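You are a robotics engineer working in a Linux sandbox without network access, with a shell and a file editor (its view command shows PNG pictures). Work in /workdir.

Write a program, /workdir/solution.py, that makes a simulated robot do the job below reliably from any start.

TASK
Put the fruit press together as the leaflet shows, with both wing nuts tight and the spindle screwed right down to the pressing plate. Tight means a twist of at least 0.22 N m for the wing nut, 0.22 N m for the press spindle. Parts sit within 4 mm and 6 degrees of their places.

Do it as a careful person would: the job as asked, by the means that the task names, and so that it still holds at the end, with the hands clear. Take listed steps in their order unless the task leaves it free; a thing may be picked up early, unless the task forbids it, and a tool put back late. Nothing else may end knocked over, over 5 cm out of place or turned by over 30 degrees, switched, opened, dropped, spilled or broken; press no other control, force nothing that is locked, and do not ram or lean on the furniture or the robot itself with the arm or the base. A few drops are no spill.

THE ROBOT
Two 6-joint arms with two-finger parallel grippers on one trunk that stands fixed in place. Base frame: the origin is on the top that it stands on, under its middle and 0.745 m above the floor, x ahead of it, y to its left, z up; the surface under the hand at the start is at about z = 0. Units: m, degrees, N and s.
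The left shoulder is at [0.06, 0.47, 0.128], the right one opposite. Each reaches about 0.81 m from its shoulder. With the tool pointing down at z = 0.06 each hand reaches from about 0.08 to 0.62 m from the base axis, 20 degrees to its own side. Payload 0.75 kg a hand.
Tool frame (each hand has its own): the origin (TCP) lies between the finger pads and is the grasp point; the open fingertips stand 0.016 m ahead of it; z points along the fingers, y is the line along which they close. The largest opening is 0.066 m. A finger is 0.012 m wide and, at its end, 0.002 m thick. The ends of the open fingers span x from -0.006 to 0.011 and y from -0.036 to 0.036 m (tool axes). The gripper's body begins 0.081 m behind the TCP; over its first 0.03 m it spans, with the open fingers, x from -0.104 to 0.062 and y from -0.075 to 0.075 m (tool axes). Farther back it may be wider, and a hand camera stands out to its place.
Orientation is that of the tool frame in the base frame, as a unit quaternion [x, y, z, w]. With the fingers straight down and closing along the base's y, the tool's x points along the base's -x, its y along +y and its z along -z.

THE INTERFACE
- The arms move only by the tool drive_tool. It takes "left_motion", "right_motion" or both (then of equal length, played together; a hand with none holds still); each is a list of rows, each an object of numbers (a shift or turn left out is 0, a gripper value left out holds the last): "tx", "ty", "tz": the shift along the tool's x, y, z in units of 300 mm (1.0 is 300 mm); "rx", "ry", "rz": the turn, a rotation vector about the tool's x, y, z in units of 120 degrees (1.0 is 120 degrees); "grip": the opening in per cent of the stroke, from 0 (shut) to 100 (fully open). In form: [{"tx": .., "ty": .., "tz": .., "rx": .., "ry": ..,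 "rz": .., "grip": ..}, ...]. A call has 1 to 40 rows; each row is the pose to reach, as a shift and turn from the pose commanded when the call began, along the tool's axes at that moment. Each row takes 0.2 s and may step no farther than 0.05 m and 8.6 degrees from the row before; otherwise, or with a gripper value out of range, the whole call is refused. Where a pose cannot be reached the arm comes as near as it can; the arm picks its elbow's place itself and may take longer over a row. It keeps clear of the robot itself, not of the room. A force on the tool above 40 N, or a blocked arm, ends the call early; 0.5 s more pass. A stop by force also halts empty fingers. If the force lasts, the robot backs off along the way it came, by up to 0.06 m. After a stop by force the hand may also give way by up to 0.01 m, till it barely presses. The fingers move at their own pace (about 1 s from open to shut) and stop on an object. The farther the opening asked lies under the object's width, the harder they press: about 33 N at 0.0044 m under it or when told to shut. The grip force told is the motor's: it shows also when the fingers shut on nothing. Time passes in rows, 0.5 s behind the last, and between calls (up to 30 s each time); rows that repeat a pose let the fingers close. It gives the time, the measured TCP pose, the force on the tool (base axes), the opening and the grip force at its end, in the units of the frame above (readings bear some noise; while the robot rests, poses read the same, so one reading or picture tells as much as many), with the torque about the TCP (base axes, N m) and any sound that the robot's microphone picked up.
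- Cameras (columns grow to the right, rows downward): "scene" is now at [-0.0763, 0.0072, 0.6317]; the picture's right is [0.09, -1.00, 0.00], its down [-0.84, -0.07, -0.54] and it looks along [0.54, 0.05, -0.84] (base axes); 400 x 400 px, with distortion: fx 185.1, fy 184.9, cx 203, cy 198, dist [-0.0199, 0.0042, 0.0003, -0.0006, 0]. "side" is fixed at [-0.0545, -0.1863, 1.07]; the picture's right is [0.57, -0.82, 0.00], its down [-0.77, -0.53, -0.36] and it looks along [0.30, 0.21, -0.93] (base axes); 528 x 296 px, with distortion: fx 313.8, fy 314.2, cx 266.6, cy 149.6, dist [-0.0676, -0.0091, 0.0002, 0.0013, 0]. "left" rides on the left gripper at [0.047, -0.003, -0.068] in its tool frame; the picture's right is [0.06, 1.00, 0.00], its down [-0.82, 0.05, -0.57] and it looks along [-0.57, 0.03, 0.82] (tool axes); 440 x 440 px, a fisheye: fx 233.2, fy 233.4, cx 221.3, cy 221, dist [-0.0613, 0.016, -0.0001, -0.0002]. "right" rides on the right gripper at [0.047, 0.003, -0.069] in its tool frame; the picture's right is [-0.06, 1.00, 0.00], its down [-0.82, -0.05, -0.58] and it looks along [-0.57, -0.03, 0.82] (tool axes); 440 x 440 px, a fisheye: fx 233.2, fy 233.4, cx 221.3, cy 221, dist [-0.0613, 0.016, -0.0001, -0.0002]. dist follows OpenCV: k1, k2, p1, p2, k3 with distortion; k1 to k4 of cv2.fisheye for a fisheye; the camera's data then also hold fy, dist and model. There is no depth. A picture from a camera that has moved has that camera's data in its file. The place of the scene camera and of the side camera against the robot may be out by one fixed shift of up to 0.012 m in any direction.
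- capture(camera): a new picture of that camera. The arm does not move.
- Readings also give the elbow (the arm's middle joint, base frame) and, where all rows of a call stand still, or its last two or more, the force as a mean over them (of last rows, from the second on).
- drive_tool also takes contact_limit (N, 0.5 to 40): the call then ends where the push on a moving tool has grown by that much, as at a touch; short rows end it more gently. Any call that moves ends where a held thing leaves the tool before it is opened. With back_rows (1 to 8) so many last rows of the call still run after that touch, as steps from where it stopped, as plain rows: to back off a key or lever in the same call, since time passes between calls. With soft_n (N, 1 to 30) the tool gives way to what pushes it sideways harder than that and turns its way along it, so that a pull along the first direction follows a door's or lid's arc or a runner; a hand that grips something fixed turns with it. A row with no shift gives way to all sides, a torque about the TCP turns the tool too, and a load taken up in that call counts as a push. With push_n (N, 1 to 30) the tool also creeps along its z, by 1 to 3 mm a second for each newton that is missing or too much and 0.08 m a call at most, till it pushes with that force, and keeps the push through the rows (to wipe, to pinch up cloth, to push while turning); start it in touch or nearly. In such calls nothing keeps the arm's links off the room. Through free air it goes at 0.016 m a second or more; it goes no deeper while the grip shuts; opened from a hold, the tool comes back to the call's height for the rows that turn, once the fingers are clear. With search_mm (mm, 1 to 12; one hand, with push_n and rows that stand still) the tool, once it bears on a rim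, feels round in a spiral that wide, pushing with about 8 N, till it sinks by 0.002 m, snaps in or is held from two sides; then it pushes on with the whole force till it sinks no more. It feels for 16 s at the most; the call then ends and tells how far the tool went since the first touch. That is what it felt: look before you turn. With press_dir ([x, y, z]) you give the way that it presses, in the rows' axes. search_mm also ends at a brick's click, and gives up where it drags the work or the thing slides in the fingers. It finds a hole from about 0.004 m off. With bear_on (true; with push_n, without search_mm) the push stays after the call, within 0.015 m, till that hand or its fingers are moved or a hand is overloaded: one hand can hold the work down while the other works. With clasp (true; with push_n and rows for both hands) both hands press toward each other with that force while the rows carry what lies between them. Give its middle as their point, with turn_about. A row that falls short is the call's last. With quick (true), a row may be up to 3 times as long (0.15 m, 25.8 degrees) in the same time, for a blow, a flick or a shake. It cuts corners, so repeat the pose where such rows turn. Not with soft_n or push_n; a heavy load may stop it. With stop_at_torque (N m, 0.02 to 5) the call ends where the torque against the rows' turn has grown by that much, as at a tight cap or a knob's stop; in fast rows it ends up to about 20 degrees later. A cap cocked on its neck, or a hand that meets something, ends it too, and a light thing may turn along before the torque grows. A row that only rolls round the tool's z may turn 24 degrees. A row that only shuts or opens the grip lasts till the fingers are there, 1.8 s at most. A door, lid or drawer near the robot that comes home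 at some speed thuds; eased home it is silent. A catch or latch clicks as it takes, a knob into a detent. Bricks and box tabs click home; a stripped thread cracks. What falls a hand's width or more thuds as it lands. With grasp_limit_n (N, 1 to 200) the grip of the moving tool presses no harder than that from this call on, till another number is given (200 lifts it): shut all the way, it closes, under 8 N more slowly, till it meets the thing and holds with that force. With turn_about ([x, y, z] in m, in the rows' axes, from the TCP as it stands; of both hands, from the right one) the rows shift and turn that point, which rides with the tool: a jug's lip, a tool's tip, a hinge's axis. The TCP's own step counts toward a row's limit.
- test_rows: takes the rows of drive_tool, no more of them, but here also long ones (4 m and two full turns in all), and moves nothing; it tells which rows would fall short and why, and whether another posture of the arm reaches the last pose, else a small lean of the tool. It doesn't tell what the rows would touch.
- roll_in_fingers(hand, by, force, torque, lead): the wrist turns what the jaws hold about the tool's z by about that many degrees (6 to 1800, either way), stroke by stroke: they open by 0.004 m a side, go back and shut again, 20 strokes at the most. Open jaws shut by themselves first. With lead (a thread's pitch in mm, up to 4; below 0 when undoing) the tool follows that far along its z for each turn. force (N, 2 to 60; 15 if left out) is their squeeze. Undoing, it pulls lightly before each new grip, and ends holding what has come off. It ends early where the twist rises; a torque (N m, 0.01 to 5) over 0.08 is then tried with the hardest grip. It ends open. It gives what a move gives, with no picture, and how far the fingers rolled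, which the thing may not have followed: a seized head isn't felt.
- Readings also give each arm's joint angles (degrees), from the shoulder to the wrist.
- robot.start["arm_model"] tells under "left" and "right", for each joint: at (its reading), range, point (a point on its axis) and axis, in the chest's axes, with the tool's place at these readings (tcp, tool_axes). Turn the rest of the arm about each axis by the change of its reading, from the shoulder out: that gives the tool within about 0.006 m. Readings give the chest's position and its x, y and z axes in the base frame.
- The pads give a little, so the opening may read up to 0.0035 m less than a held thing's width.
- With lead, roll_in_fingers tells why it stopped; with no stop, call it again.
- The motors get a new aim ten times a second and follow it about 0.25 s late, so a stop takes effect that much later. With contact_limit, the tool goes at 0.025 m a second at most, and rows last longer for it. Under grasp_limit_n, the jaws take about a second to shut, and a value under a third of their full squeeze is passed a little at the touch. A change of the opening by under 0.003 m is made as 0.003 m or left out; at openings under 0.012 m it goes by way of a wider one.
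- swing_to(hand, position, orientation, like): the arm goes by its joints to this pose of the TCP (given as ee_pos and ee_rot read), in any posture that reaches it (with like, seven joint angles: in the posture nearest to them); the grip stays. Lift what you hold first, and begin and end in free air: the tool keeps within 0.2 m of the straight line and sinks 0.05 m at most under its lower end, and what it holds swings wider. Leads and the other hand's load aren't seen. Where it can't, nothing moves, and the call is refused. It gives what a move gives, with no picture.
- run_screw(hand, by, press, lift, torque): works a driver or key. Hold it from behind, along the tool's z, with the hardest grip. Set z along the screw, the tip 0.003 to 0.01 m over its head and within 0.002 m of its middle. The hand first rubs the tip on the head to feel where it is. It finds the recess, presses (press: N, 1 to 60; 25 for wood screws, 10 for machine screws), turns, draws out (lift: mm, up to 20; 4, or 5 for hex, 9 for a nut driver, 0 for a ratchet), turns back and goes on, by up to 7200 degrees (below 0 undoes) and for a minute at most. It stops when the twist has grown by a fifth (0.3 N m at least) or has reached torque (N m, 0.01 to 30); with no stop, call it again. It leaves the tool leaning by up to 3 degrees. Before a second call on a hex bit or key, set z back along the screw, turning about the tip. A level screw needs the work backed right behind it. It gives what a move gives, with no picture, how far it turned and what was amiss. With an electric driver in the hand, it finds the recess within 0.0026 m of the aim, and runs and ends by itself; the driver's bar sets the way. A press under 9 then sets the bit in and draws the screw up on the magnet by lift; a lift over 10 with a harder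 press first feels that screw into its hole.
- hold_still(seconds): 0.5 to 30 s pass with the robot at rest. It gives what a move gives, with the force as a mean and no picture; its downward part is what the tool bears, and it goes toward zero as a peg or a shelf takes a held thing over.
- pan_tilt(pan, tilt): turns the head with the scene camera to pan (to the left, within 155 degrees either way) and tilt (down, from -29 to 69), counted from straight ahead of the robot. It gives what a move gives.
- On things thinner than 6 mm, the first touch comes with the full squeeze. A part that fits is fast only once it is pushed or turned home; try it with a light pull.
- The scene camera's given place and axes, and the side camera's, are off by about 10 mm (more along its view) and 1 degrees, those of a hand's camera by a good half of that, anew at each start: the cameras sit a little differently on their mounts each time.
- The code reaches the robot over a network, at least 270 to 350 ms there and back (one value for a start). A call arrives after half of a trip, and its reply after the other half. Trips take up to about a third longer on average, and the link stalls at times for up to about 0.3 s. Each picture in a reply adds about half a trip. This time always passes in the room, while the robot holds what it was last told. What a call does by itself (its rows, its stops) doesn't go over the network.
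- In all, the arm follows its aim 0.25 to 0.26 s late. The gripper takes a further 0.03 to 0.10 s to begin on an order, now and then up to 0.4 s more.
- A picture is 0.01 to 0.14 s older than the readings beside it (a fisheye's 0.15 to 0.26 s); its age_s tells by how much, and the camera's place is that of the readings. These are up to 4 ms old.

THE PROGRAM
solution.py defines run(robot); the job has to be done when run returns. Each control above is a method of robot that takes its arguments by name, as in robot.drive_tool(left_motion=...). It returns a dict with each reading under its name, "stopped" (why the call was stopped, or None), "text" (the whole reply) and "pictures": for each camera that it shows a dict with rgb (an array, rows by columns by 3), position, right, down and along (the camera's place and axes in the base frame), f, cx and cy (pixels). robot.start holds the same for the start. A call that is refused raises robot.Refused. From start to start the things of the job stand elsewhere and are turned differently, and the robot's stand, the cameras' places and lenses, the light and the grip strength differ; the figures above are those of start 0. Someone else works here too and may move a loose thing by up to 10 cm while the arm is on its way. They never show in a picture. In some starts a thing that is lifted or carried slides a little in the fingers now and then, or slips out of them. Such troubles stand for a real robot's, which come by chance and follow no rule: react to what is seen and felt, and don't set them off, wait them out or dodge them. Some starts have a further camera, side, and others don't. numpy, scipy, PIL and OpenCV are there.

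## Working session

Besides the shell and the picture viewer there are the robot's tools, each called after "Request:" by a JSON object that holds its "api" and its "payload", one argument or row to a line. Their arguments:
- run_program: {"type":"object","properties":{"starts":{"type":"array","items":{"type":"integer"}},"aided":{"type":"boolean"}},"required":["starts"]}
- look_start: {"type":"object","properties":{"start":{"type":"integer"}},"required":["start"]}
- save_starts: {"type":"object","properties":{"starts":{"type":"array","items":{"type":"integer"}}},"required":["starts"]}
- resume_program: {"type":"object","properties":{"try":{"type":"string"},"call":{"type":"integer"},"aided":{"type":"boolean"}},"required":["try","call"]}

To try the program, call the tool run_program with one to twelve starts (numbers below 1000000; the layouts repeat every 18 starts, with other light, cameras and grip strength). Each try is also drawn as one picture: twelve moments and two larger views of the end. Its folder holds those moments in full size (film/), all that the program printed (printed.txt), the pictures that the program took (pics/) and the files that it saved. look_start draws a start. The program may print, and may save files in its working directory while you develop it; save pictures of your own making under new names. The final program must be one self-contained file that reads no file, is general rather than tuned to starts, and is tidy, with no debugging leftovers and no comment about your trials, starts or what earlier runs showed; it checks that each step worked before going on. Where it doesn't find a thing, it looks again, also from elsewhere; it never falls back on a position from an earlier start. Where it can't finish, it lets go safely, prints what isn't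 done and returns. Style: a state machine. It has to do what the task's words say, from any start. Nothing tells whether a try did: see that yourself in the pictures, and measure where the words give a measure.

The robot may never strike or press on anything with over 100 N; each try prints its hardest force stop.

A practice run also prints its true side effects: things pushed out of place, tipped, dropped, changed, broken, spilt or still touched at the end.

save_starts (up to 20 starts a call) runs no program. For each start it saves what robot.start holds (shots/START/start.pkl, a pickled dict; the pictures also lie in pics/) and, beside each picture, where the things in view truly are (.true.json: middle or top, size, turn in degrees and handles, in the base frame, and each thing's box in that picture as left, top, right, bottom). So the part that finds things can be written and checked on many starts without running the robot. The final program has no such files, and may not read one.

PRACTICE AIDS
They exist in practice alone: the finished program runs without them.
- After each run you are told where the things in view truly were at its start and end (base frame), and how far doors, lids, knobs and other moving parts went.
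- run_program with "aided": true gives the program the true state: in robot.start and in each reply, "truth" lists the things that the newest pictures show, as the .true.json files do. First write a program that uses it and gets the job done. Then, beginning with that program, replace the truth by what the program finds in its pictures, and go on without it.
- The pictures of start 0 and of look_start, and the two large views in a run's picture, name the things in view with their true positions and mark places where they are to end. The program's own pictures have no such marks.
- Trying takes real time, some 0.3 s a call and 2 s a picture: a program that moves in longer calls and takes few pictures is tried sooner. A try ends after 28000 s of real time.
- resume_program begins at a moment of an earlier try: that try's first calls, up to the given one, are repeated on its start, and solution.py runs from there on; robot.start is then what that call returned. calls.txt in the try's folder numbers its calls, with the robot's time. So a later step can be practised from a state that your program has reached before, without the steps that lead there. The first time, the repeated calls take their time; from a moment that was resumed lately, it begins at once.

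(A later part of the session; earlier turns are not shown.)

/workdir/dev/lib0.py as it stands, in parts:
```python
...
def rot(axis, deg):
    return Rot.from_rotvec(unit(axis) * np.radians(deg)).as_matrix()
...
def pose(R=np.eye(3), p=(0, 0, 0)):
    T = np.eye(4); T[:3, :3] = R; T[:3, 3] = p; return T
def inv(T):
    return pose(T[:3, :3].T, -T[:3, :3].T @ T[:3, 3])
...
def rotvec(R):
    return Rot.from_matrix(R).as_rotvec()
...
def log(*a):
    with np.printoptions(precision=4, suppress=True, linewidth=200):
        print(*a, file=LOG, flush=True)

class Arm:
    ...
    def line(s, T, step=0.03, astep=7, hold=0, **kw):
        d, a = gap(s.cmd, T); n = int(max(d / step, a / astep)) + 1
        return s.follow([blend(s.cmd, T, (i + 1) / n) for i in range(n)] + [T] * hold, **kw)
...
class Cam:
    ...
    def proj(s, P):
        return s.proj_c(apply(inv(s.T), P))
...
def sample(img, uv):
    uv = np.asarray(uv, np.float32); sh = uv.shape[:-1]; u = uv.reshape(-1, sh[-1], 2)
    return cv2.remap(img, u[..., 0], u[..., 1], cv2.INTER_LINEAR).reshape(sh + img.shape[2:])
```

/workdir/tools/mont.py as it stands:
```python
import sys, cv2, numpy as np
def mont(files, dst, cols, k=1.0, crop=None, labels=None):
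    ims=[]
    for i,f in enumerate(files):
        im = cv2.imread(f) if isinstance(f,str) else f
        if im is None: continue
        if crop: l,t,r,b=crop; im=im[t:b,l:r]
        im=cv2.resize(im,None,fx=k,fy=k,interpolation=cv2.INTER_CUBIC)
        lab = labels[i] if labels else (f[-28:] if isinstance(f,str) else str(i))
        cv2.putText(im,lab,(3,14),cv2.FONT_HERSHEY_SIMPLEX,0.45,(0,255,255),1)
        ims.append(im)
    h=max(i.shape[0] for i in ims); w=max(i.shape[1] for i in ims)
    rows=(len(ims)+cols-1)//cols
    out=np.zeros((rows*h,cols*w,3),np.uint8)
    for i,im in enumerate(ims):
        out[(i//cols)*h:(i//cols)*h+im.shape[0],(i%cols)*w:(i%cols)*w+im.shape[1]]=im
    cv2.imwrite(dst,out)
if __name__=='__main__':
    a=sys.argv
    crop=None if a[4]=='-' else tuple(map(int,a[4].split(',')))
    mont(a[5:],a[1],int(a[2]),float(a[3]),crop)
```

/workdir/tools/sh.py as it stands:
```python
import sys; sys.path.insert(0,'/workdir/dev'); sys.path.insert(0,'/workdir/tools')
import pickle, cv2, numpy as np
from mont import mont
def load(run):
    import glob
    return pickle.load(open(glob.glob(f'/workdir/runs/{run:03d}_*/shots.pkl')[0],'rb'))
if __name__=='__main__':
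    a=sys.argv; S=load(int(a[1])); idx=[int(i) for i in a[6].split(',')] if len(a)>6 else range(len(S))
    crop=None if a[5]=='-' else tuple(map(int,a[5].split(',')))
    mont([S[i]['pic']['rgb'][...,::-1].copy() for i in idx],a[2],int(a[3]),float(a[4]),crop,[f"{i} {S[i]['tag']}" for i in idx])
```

View /workdir/v/a.png

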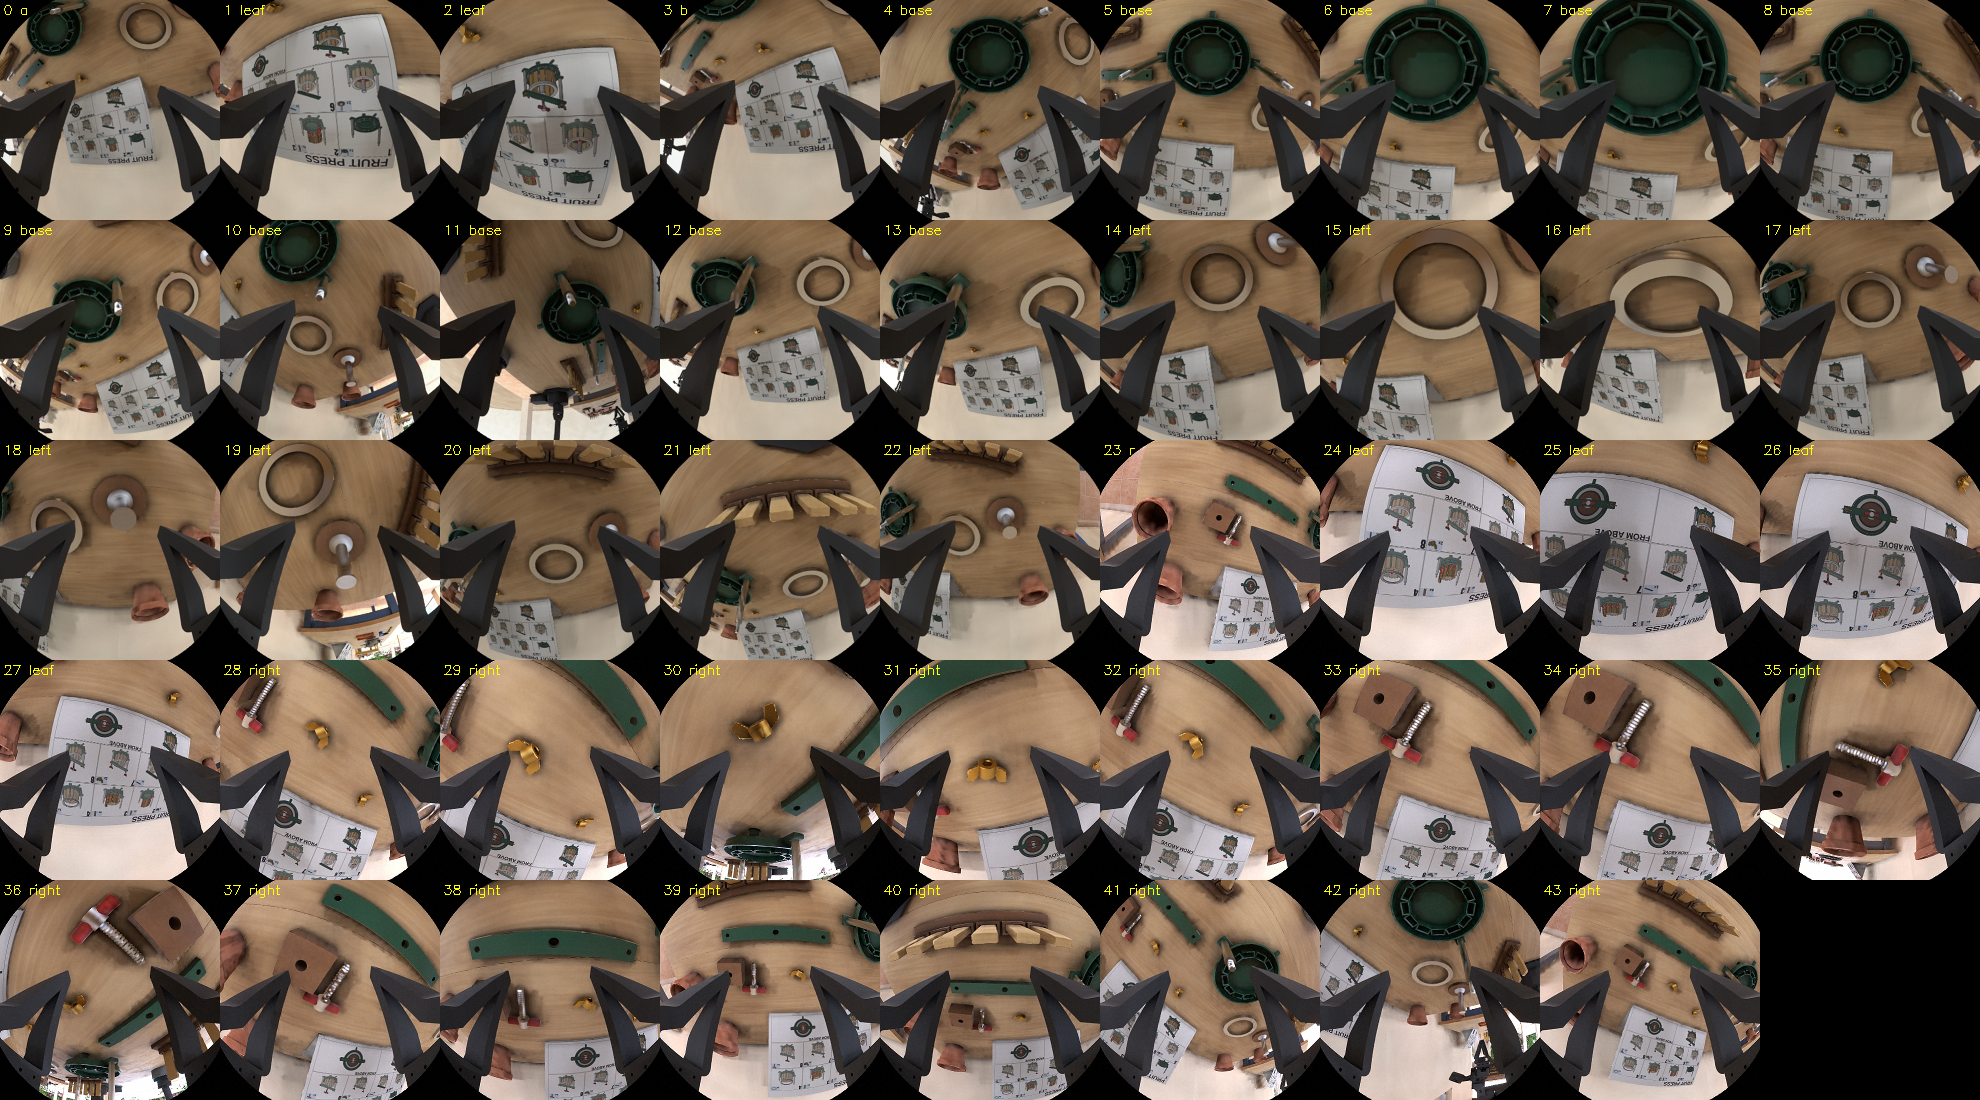

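```bash
cd /workdir; python3 - <<'E'
import sys; sys.path.insert(0,'tools')
from sh import *
S=load(4)
mont([S[i]['pic']['rgb'][::-1,::-1,::-1].copy() for i in (1,2,24,25)],'v/a.png',2,2.2,(20,20,420,420))
mont([S[i]['pic']['rgb'][...,::-1].copy() for i in (5,6,7,12,13,11)],'v/b.png',3,1.5)
mont([S[i]['pic']['rgb'][...,::-1].copy() for i in (29,30,31,34,35,36)],'v/c.png',3,2,(60,0,380,290))
E
```

```text
(no output)
```

View /workdir/v/a.png

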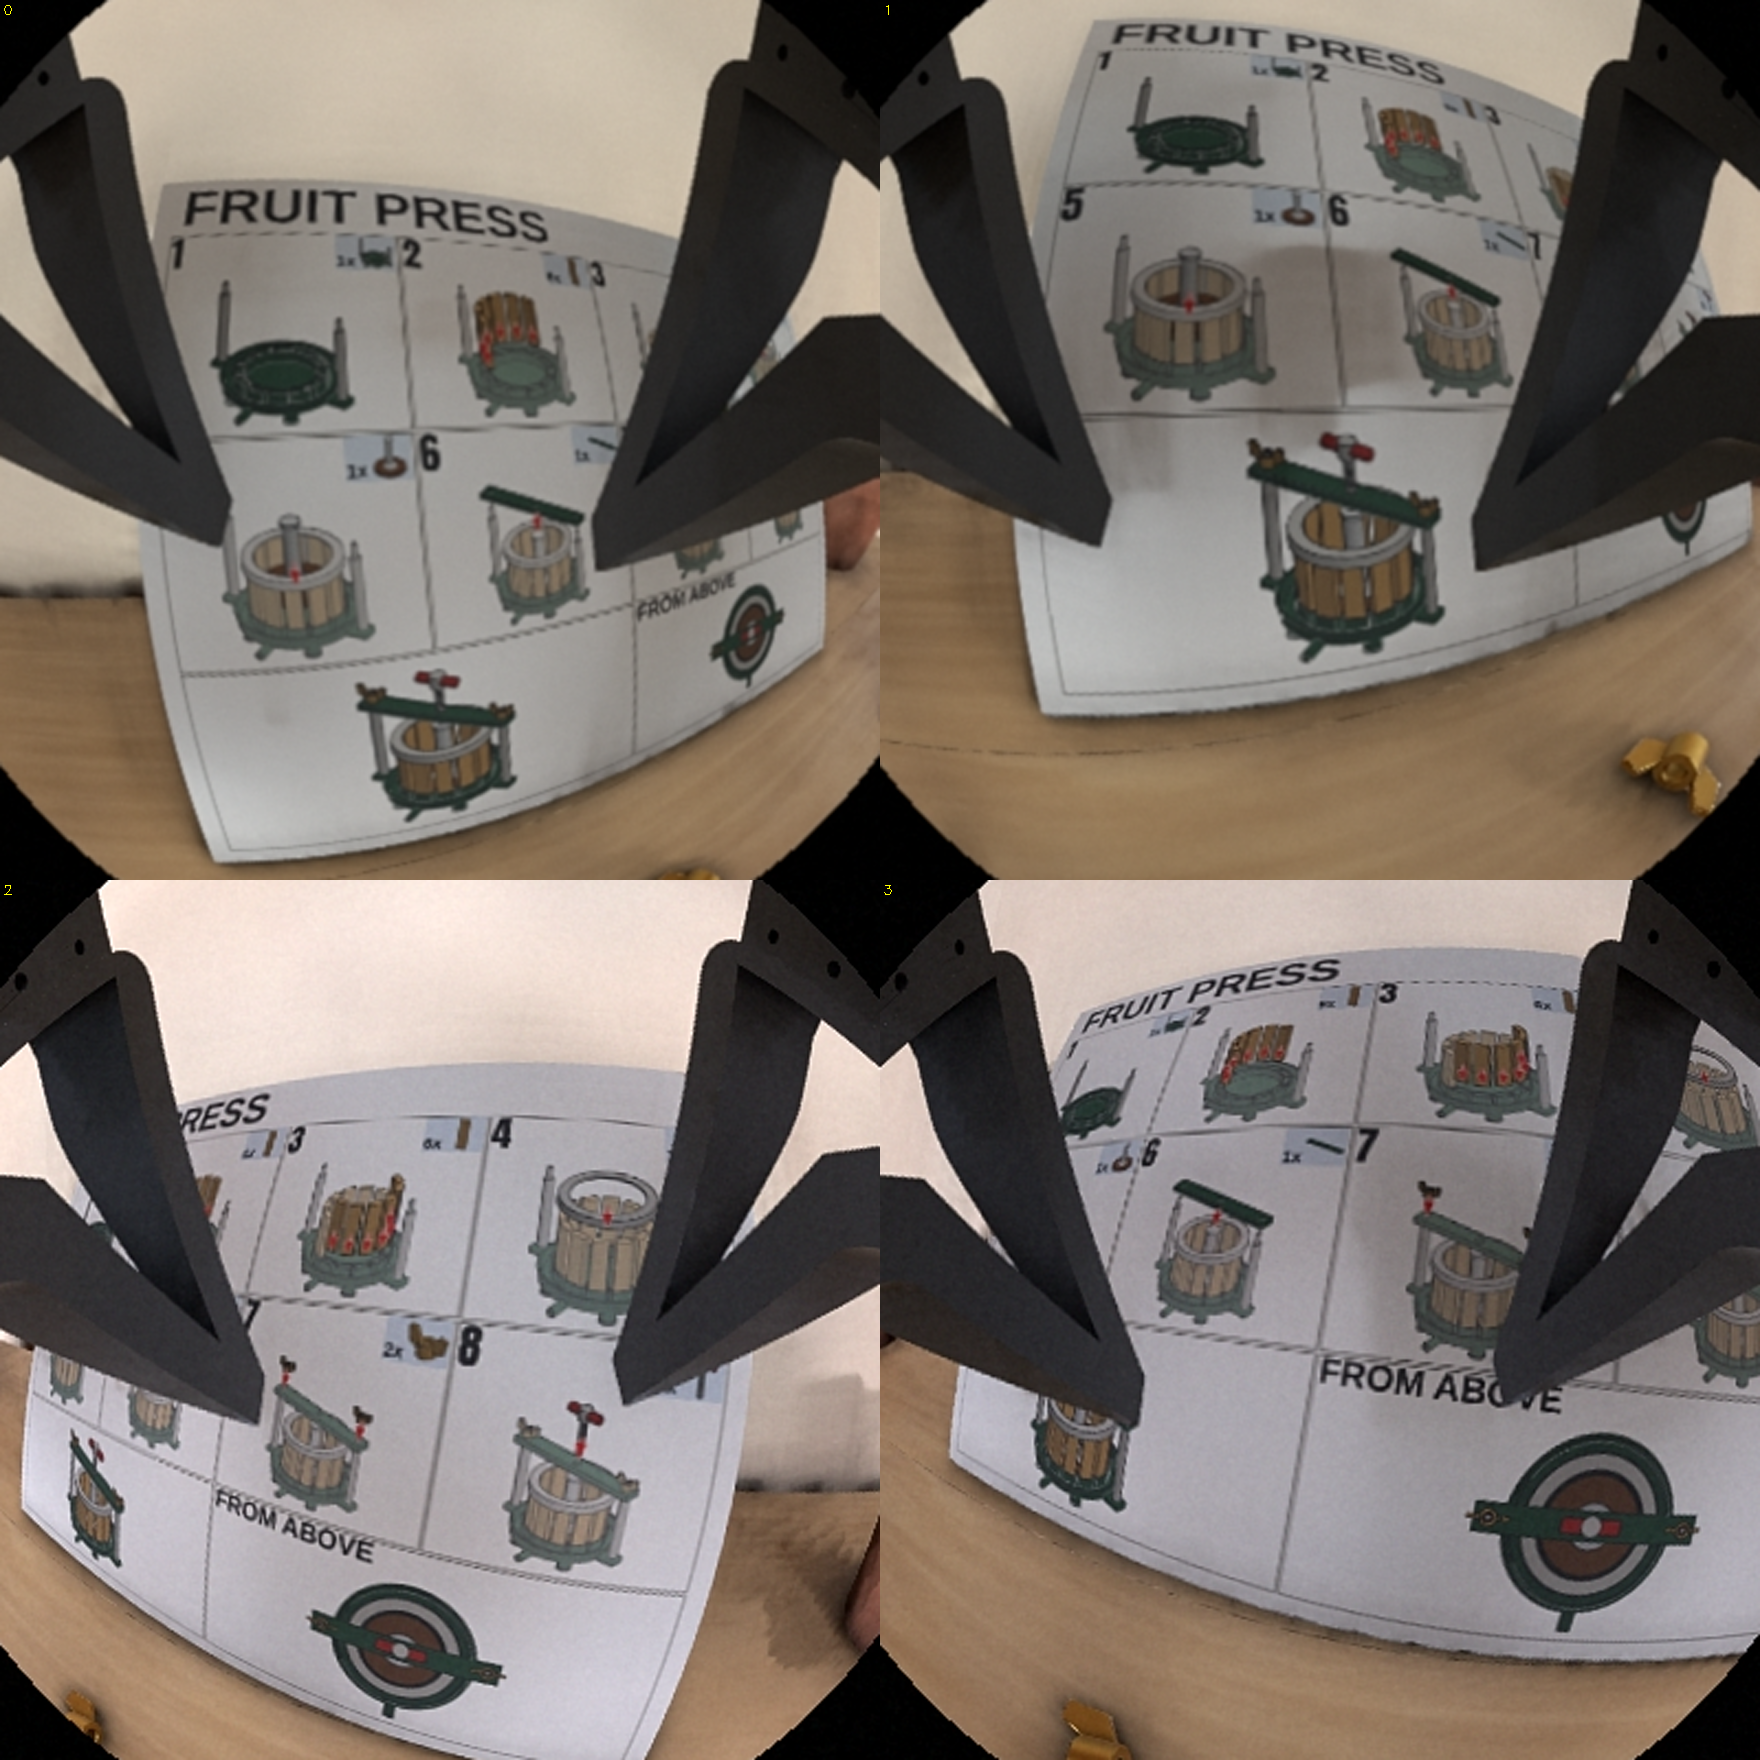

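View /workdir/v/b.png

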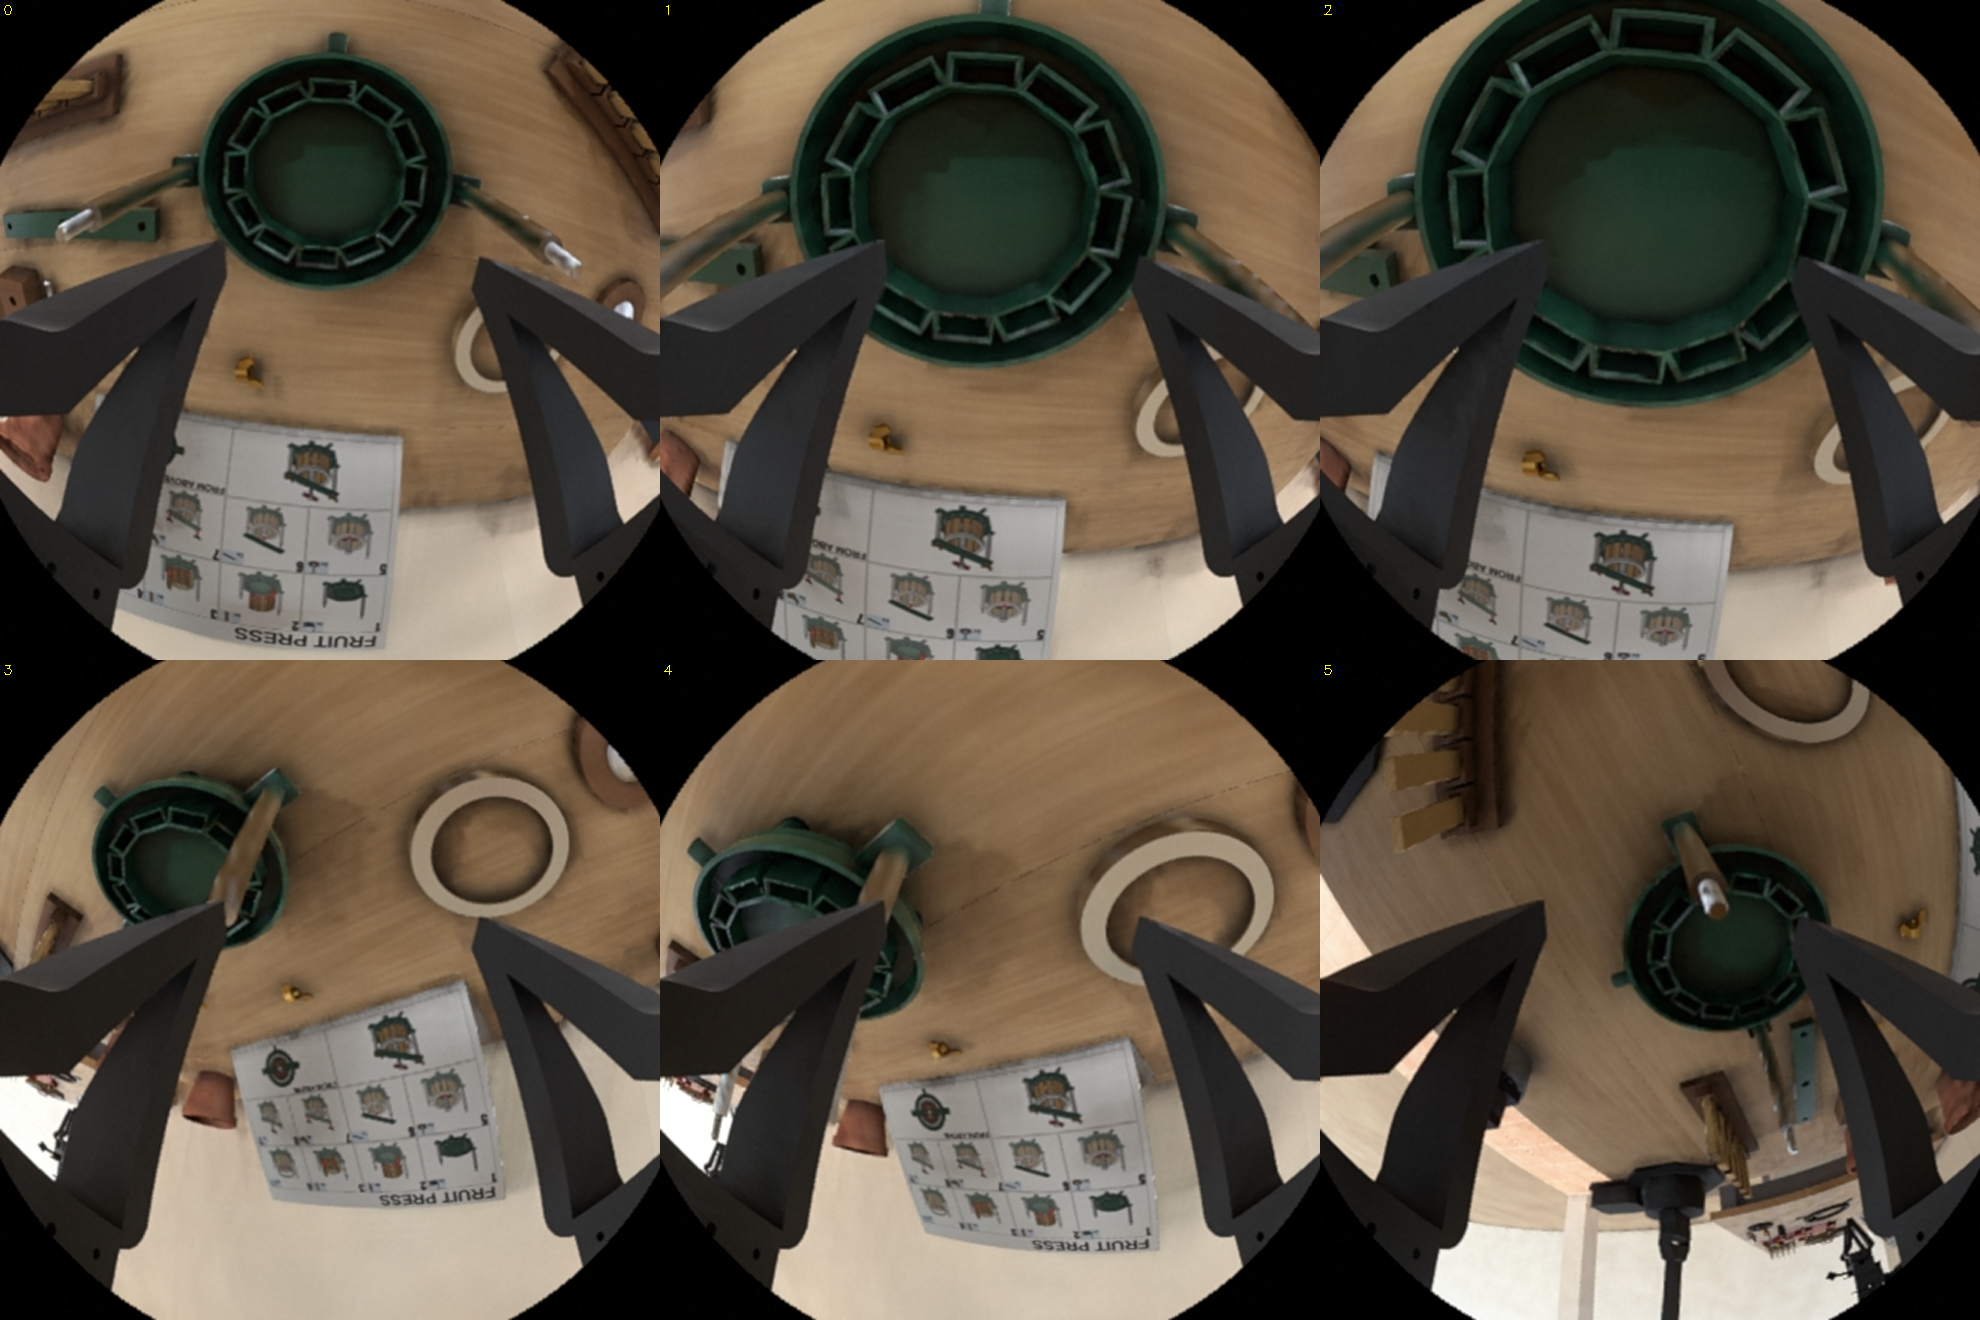

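View /workdir/v/c.png

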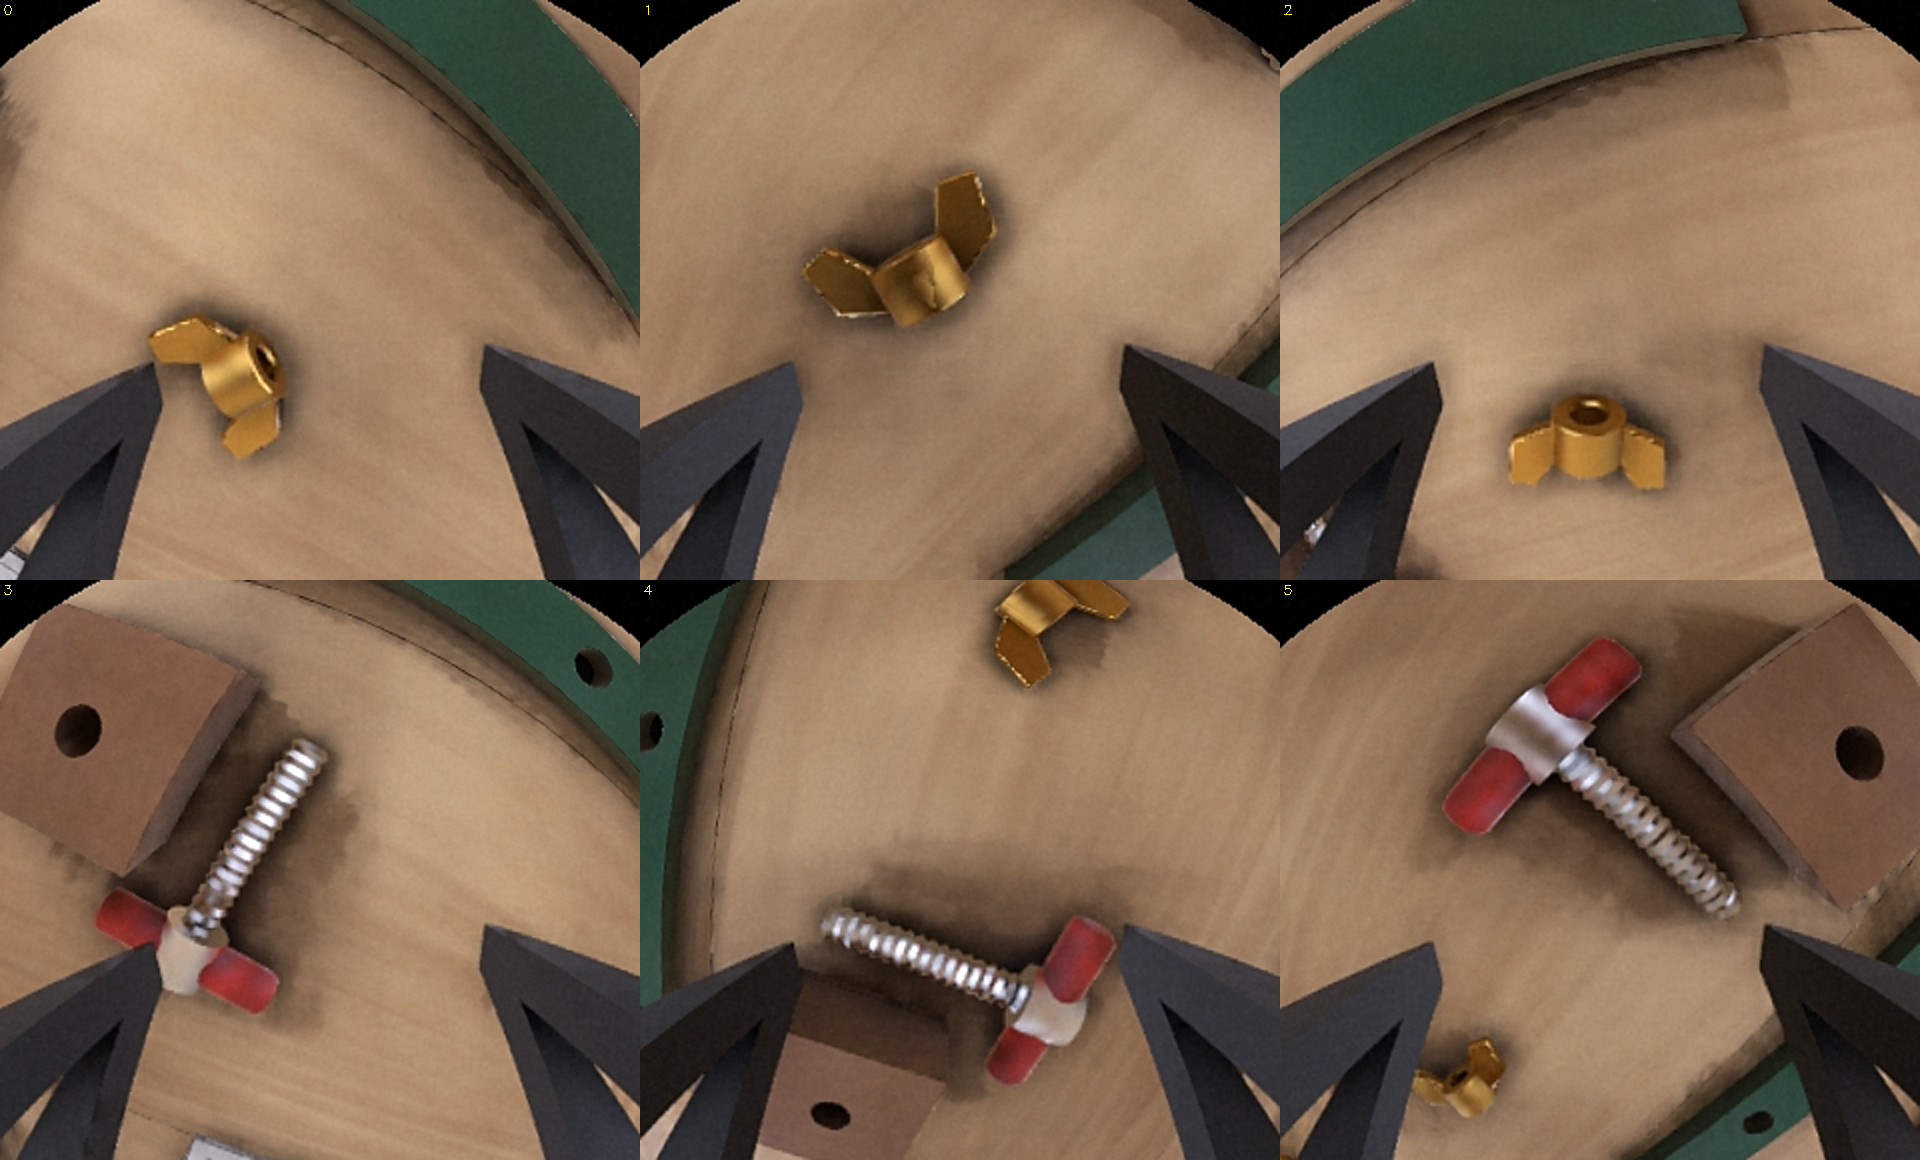

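```bash
cd /workdir; cat > tools/truecam.py <<'E'
import sys; sys.path.insert(0,'/workdir/tools'); sys.path.insert(0,'/workdir/dev')
from sh import load
from lib0 import *
from scipy.optimize import least_squares
def se3(v): return pose(Rot.from_rotvec(v[3:6]).as_matrix(), v[:3])
def corners(s): return np.array([[a,b,c] for a in(-.5,.5) for b in(-.5,.5) for c in(-.5,.5)])*s
def circ(r,z,n=48):
    a=np.arange(n)*2*np.pi/n; return np.c_[r*np.cos(a),r*np.sin(a),np.full(n,z)]
def pts(t):
    n=t['name']
    if t['tilt']>3: return None
    if n in('press stave','press beam'): P=corners(np.array(t['size']))
    elif n=='press hoop': P=np.r_[circ(.072,-.007),circ(.072,.007)]
    else: return None
    return P@rot(Z,t['yaw']).T+t['centre']
def fit(pic,truth,verbose=False):
    c=Cam(pic); T0=c.T.copy(); items=[]
    for t in truth:
        b=t.get('box') 
        if isinstance(b,dict): b=None
        if b is None: continue
        P=pts(t)
        if P is None or min(b)<0 or max(b)>440: continue
        items.append((P,np.array(b,float),t['name']))
    if len(items)<3: return None
    def res(v):
        c.T=T0@se3(v); out=[]
        for P,b,_ in items:
            u=c.proj(P); out+=list(np.r_[u.min(0),u.max(0)]-b)
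        return np.array(out)
    s=least_squares(res,np.zeros(6),loss='soft_l1',f_scale=.5,x_scale=[.001]*3+[.01]*3)
    r=res(s.x)
    if verbose:
        for (P,b,n),e in zip(items,r.reshape(-1,4)): print(n,b,e.round(1))
    J=s.jac; sd=np.sqrt(np.diag(np.linalg.inv(J.T@J)))*.35
    return T0@se3(s.x),T0,len(items),np.median(abs(r)),sd
if __name__=='__main__':
    S=load(4); print(type(S[0]['truth']), str(S[20]['truth'])[:600])
E
python3 tools/truecam.py
```

```text
<class 'list'> [{'name': 'press stave', 'centre': [0.261, 0.44, 0.06], 'size': [0.024, 0.011, 0.095], 'yaw': -116.0, 'tilt': 0, 'foot_top_z': [0.012, 0.107]}, {'name': 'press stave', 'centre': [0.244, 0.404, 0.06], 'size': [0.024, 0.011, 0.095], 'yaw': -116.0, 'tilt': 0, 'foot_top_z': [0.012, 0.107]}, {'name': 'press stave', 'centre': [0.226, 0.368, 0.06], 'size': [0.024, 0.011, 0.095], 'yaw': -116.0, 'tilt': 0, 'foot_top_z': [0.012, 0.107]}, {'name': 'press stave', 'centre': [0.208, 0.332, 0.06], 'size': [0.024, 0.011, 0.095], 'yaw': -116.0, 'tilt': 0, 'foot_top_z': [0.012, 0.107]}, {'name': 'press stave', 
```

```bash
cd /workdir; python3 - <<'E'
import sys; sys.path.insert(0,'tools')
from truecam import *
import json
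for i in range(18):
    d=pickle.load(open(f'shots/{i}/start.pkl','rb'))
    for h in('left','right','scene'):
        tr=json.load(open(f'shots/{i}/pics/000_{h}.true.json'))['things']
        o=fit(d['pictures'][h],tr,verbose=(i==0 and h=='left'))
        if o is None: continue
        T,T0,n,r,sd=o
        if h=='scene':
            if i<5: log(i,h,n,round(r,2),'dp',((T[:3,3]-T0[:3,3])*1e3).round(1),'dr',np.degrees(rotvec(T[:3,:3]@T0[:3,:3].T)).round(1))
            continue
        E=pose(Rot.from_quat(d[h+'_ee_rot']).as_matrix(),d[h+'_ee_pos']); Et=T@inv(T0)@E
        log(i,h,n,round(r,2),'cam',((T[:3,3]-T0[:3,3])*1e3).round(1),'tcp',((Et[:3,3]-E[:3,3])*1e3).round(1),'dr',np.degrees(rotvec(T[:3,:3]@T0[:3,:3].T)).round(1),'q1',d[h+'_joint angles'][0],'sd',(sd[:3].max()*1e3).round(1))
E
```

```text
press stave [328.  92. 373. 118.] [-2.6 -0.8  0.2  0.3]
press stave [306.  71. 353.  98.] [-0.   4.7  0.4 -0.1]
press stave [283.  50. 330.  80.] [ 1.4  5.4 -0.6 -4.5]
press stave [260.  31. 302.  62.] [ 1.1  2.3 -0.7 -3.4]
press stave [237.  14. 270.  45.] [-0.5  0.3 -0.6 -0.5]
press stave [209.   0. 235.  31.] [ 0.2 -2.2  0.4  0.2]
press hoop [168. 157. 251. 233.] [-0.3 -0.   1.   0.2]
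0 left 7 0.53 cam [ -3.1 -17.7  -7.8] tcp [ -1.7 -16.9  -6.8] dr [ 0.2 -1.2  0.7] q1 36.9 sd 1.5
0 scene 14 0.77 dp [ 2.4 -3.8 11.7] dr [-0.4  1.1 -0.4]
1 left 7 2.91 cam [ -0.9  12.4 -11.4] tcp [ -3.   12.4 -12.7] dr [-1.7  1.6  2.6] q1 12.8 sd 2.0
1 right 5 6.19 cam [-72.  -49.1 -28.1] tcp [-55.6 -40.5 -13.8] dr [  5.6 -15.    2.6] q1 63.2 sd 1.9
1 scene 14 0.79 dp [33.7 17.  18.2] dr [0.5 2.5 0.6]
2 right 4 3.19 cam [  84.8   41.5 -203.4] tcp [  30.8    9.6 -208.9] dr [-24.6  41.1   3.5] q1 40.3 sd 3.5
2 scene 14 0.76 dp [12.8 -5.1  2.1] dr [ 0.3  1.5 -0.2]
3 left 7 0.69 cam [ 7.2  5.3 -3.8] tcp [ 8.4  4.8 -3. ] dr [-0.6 -1.   0.2] q1 48.9 sd 1.9
3 right 3 0.48 cam [ 49.8 -30.    7.3] tcp [ 38.  -26.    0.8] dr [ 3.2  9.2 -0.1] q1 55.2 sd 3.1
3 scene 14 0.6 dp [-3.2  1.8 18.2] dr [-0.   1.3 -0.4]
4 left 7 1.66 cam [-5.6 -6.8 -8. ] tcp [-3.1 -8.6 -6.3] dr [ 1.4 -1.9 -4.1] q1 49.9 sd 1.4
4 right 8 1.46 cam [-3.   5.   3.6] tcp [-1.4 -2.9  5.5] dr [-1.5 -2.1 -7.5] q1 52.9 sd 1.4
4 scene 14 0.71 dp [14.3 -7.4 -4.1] dr [ 0.2  1.6 -0.5]
5 left 4 0.92 cam [ -9.8  -5.5 -22.2] tcp [ -6.4  -5.2 -19.8] dr [ 1.7 -2.8 -2. ] q1 51.8 sd 1.6
5 right 7 2.06 cam [-24.1   1.7 -12.2] tcp [-11.2  -1.5  -1.5] dr [ -4.2 -11.2   1.8] q1 50.3 sd 2.4
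6 left 7 3.32 cam [-1.6 -7.9  0.6] tcp [ -5.9 -13.5  -2.2] dr [-4.7  3.6  0. ] q1 50.6 sd 7.0
6 right 7 1.36 cam [-64.4  -7.5 -31.5] tcp [-44.7  -6.9 -13.3] dr [ -4.  -18.2   5. ] q1 53.5 sd 2.7
7 left 7 0.33 cam [6.5 4.4 3.8] tcp [5.3 4.5 3. ] dr [ 0.7  1.  -0.9] q1 37.1 sd 1.4
7 right 4 1.5 cam [-56.5  18.2 -15.8] tcp [-42.3  12.7  -3.3] dr [ -3.9 -13.   -1.3] q1 55.1 sd 2.8
8 left 7 0.64 cam [-1.9 -3.1 -3.4] tcp [ 0.2 -4.2 -1.9] dr [ 0.8 -1.7 -2.4] q1 50.0 sd 1.0
8 right 7 0.52 cam [-71.4  -4.2 -32.6] tcp [-52.8  -5.6 -15.5] dr [ -3.6 -17.3   2.5] q1 52.2 sd 1.0
9 right 10 1.77 cam [-1.8 -4.1  2.3] tcp [-3.  -1.7  1.4] dr [ 2.9  0.9 -1.3] q1 51.4 sd 1.2
10 left 7 1.92 cam [-0.7 -4.3 -8.3] tcp [-0.5  2.5 -7.5] dr [ 4.3 -0.4  2.2] q1 51.9 sd 2.8
10 right 6 1.63 cam [-17.5   1.4 -11.4] tcp [-11.9   1.1  -7.3] dr [-2.5 -4.6  3.2] q1 51.2 sd 2.3
11 left 3 1.52 cam [-28.  -12.2 -40.8] tcp [-19.   -9.1 -33.4] dr [ 7.7 -7.4 -6.3] q1 50.0 sd 3.3
11 right 10 5.63 cam [ 21.9 -21.1  -2.1] tcp [ 17.1 -18.1  -5.2] dr [ 4.8  3.7 -3.9] q1 52.1 sd 1.8
12 left 7 2.33 cam [-35.8  -0.  -16.2] tcp [-25.3  -0.8  -7.6] dr [-1.9 -9.6  1.5] q1 50.9 sd 2.4
12 right 4 2.26 cam [-81.4 -16.2 -41.1] tcp [-63.  -17.9 -24.3] dr [ -2.3 -17.    0.8] q1 53.6 sd 3.5
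13 left 7 2.35 cam [-35.7 -17.3 -33.2] tcp [-25.  -12.8 -24.1] dr [ 4.2 -9.6 -0.3] q1 38.6 sd 4.3
13 right 3 1.48 cam [219.  118.8 238.1] tcp [209.4 103.1 235. ] dr [-22.   10.1  16.9] q1 -0.3 sd 29.5
14 left 3 0.94 cam [ 14.9 -10.8   0. ] tcp [13.3 -1.7  0.2] dr [6.  1.  2.5] q1 19.2 sd 8.3
14 right 6 1.28 cam [ 3.8 -7.7  4.7] tcp [ 2.5 -7.   3.8] dr [ 2.9  0.9 -3.5] q1 63.5 sd 2.7
15 left 7 3.1 cam [-9.7  5.6 -8. ] tcp [-12.    6.9  -9.4] dr [-0.8  1.8  2.9] q1 23.9 sd 1.4
15 right 7 1.45 cam [-91.4  -9.7 -32.6] tcp [-67.9  -9.2  -9.4] dr [ -3.7 -22.5   4.2] q1 54.8 sd 1.2
16 left 8 1.01 cam [17.6  9.8  0.8] tcp [14.5  5.4 -1.3] dr [ 1.   2.8 -7. ] q1 36.7 sd 1.8
17 left 8 4.9 cam [ 22.  -10.6   2.4] tcp [16.2 -8.9 -1. ] dr [0.8 4.8 1. ] q1 51.6 sd 4.5
17 right 9 4.36 cam [-46.5 -12.8  12.6] tcp [-30.2 -12.8  26.7] dr [  1.  -14.8  -1.1] q1 51.7 sd 2.6
```

```bash
cd /workdir
python3 - <<'E'
import sys; sys.path.insert(0,'tools')
from sh import *
from lib0 import *
S=load(4)
def ortho(c,ctr,z,half=.13,res=.0004,yaw=0):
    g=np.arange(-half,half,res); U,V=np.meshgrid(g,g)
    P=np.stack([-V,-U,0*U],-1)@rot(Z,yaw).T+[ctr[0],ctr[1],z]
    im=sample(c.rgb,c.proj(P)); im=(255*(im/255.)**.6).astype(np.uint8)[...,::-1].copy()
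    n=len(g)
    for k in range(0,n,25):
        cv2.line(im,(k,0),(k,8 if k%125 else 20),(255,255,255),1); cv2.line(im,(0,k),(8 if k%125 else 20,k),(255,255,255),1)
    return im
mont([ortho(Cam(S[i]['pic']),(.315,.065),.04) for i in (4,5,6,7,8,42)],'v/a.png',3,1)
E
```

```text
(no output)
```

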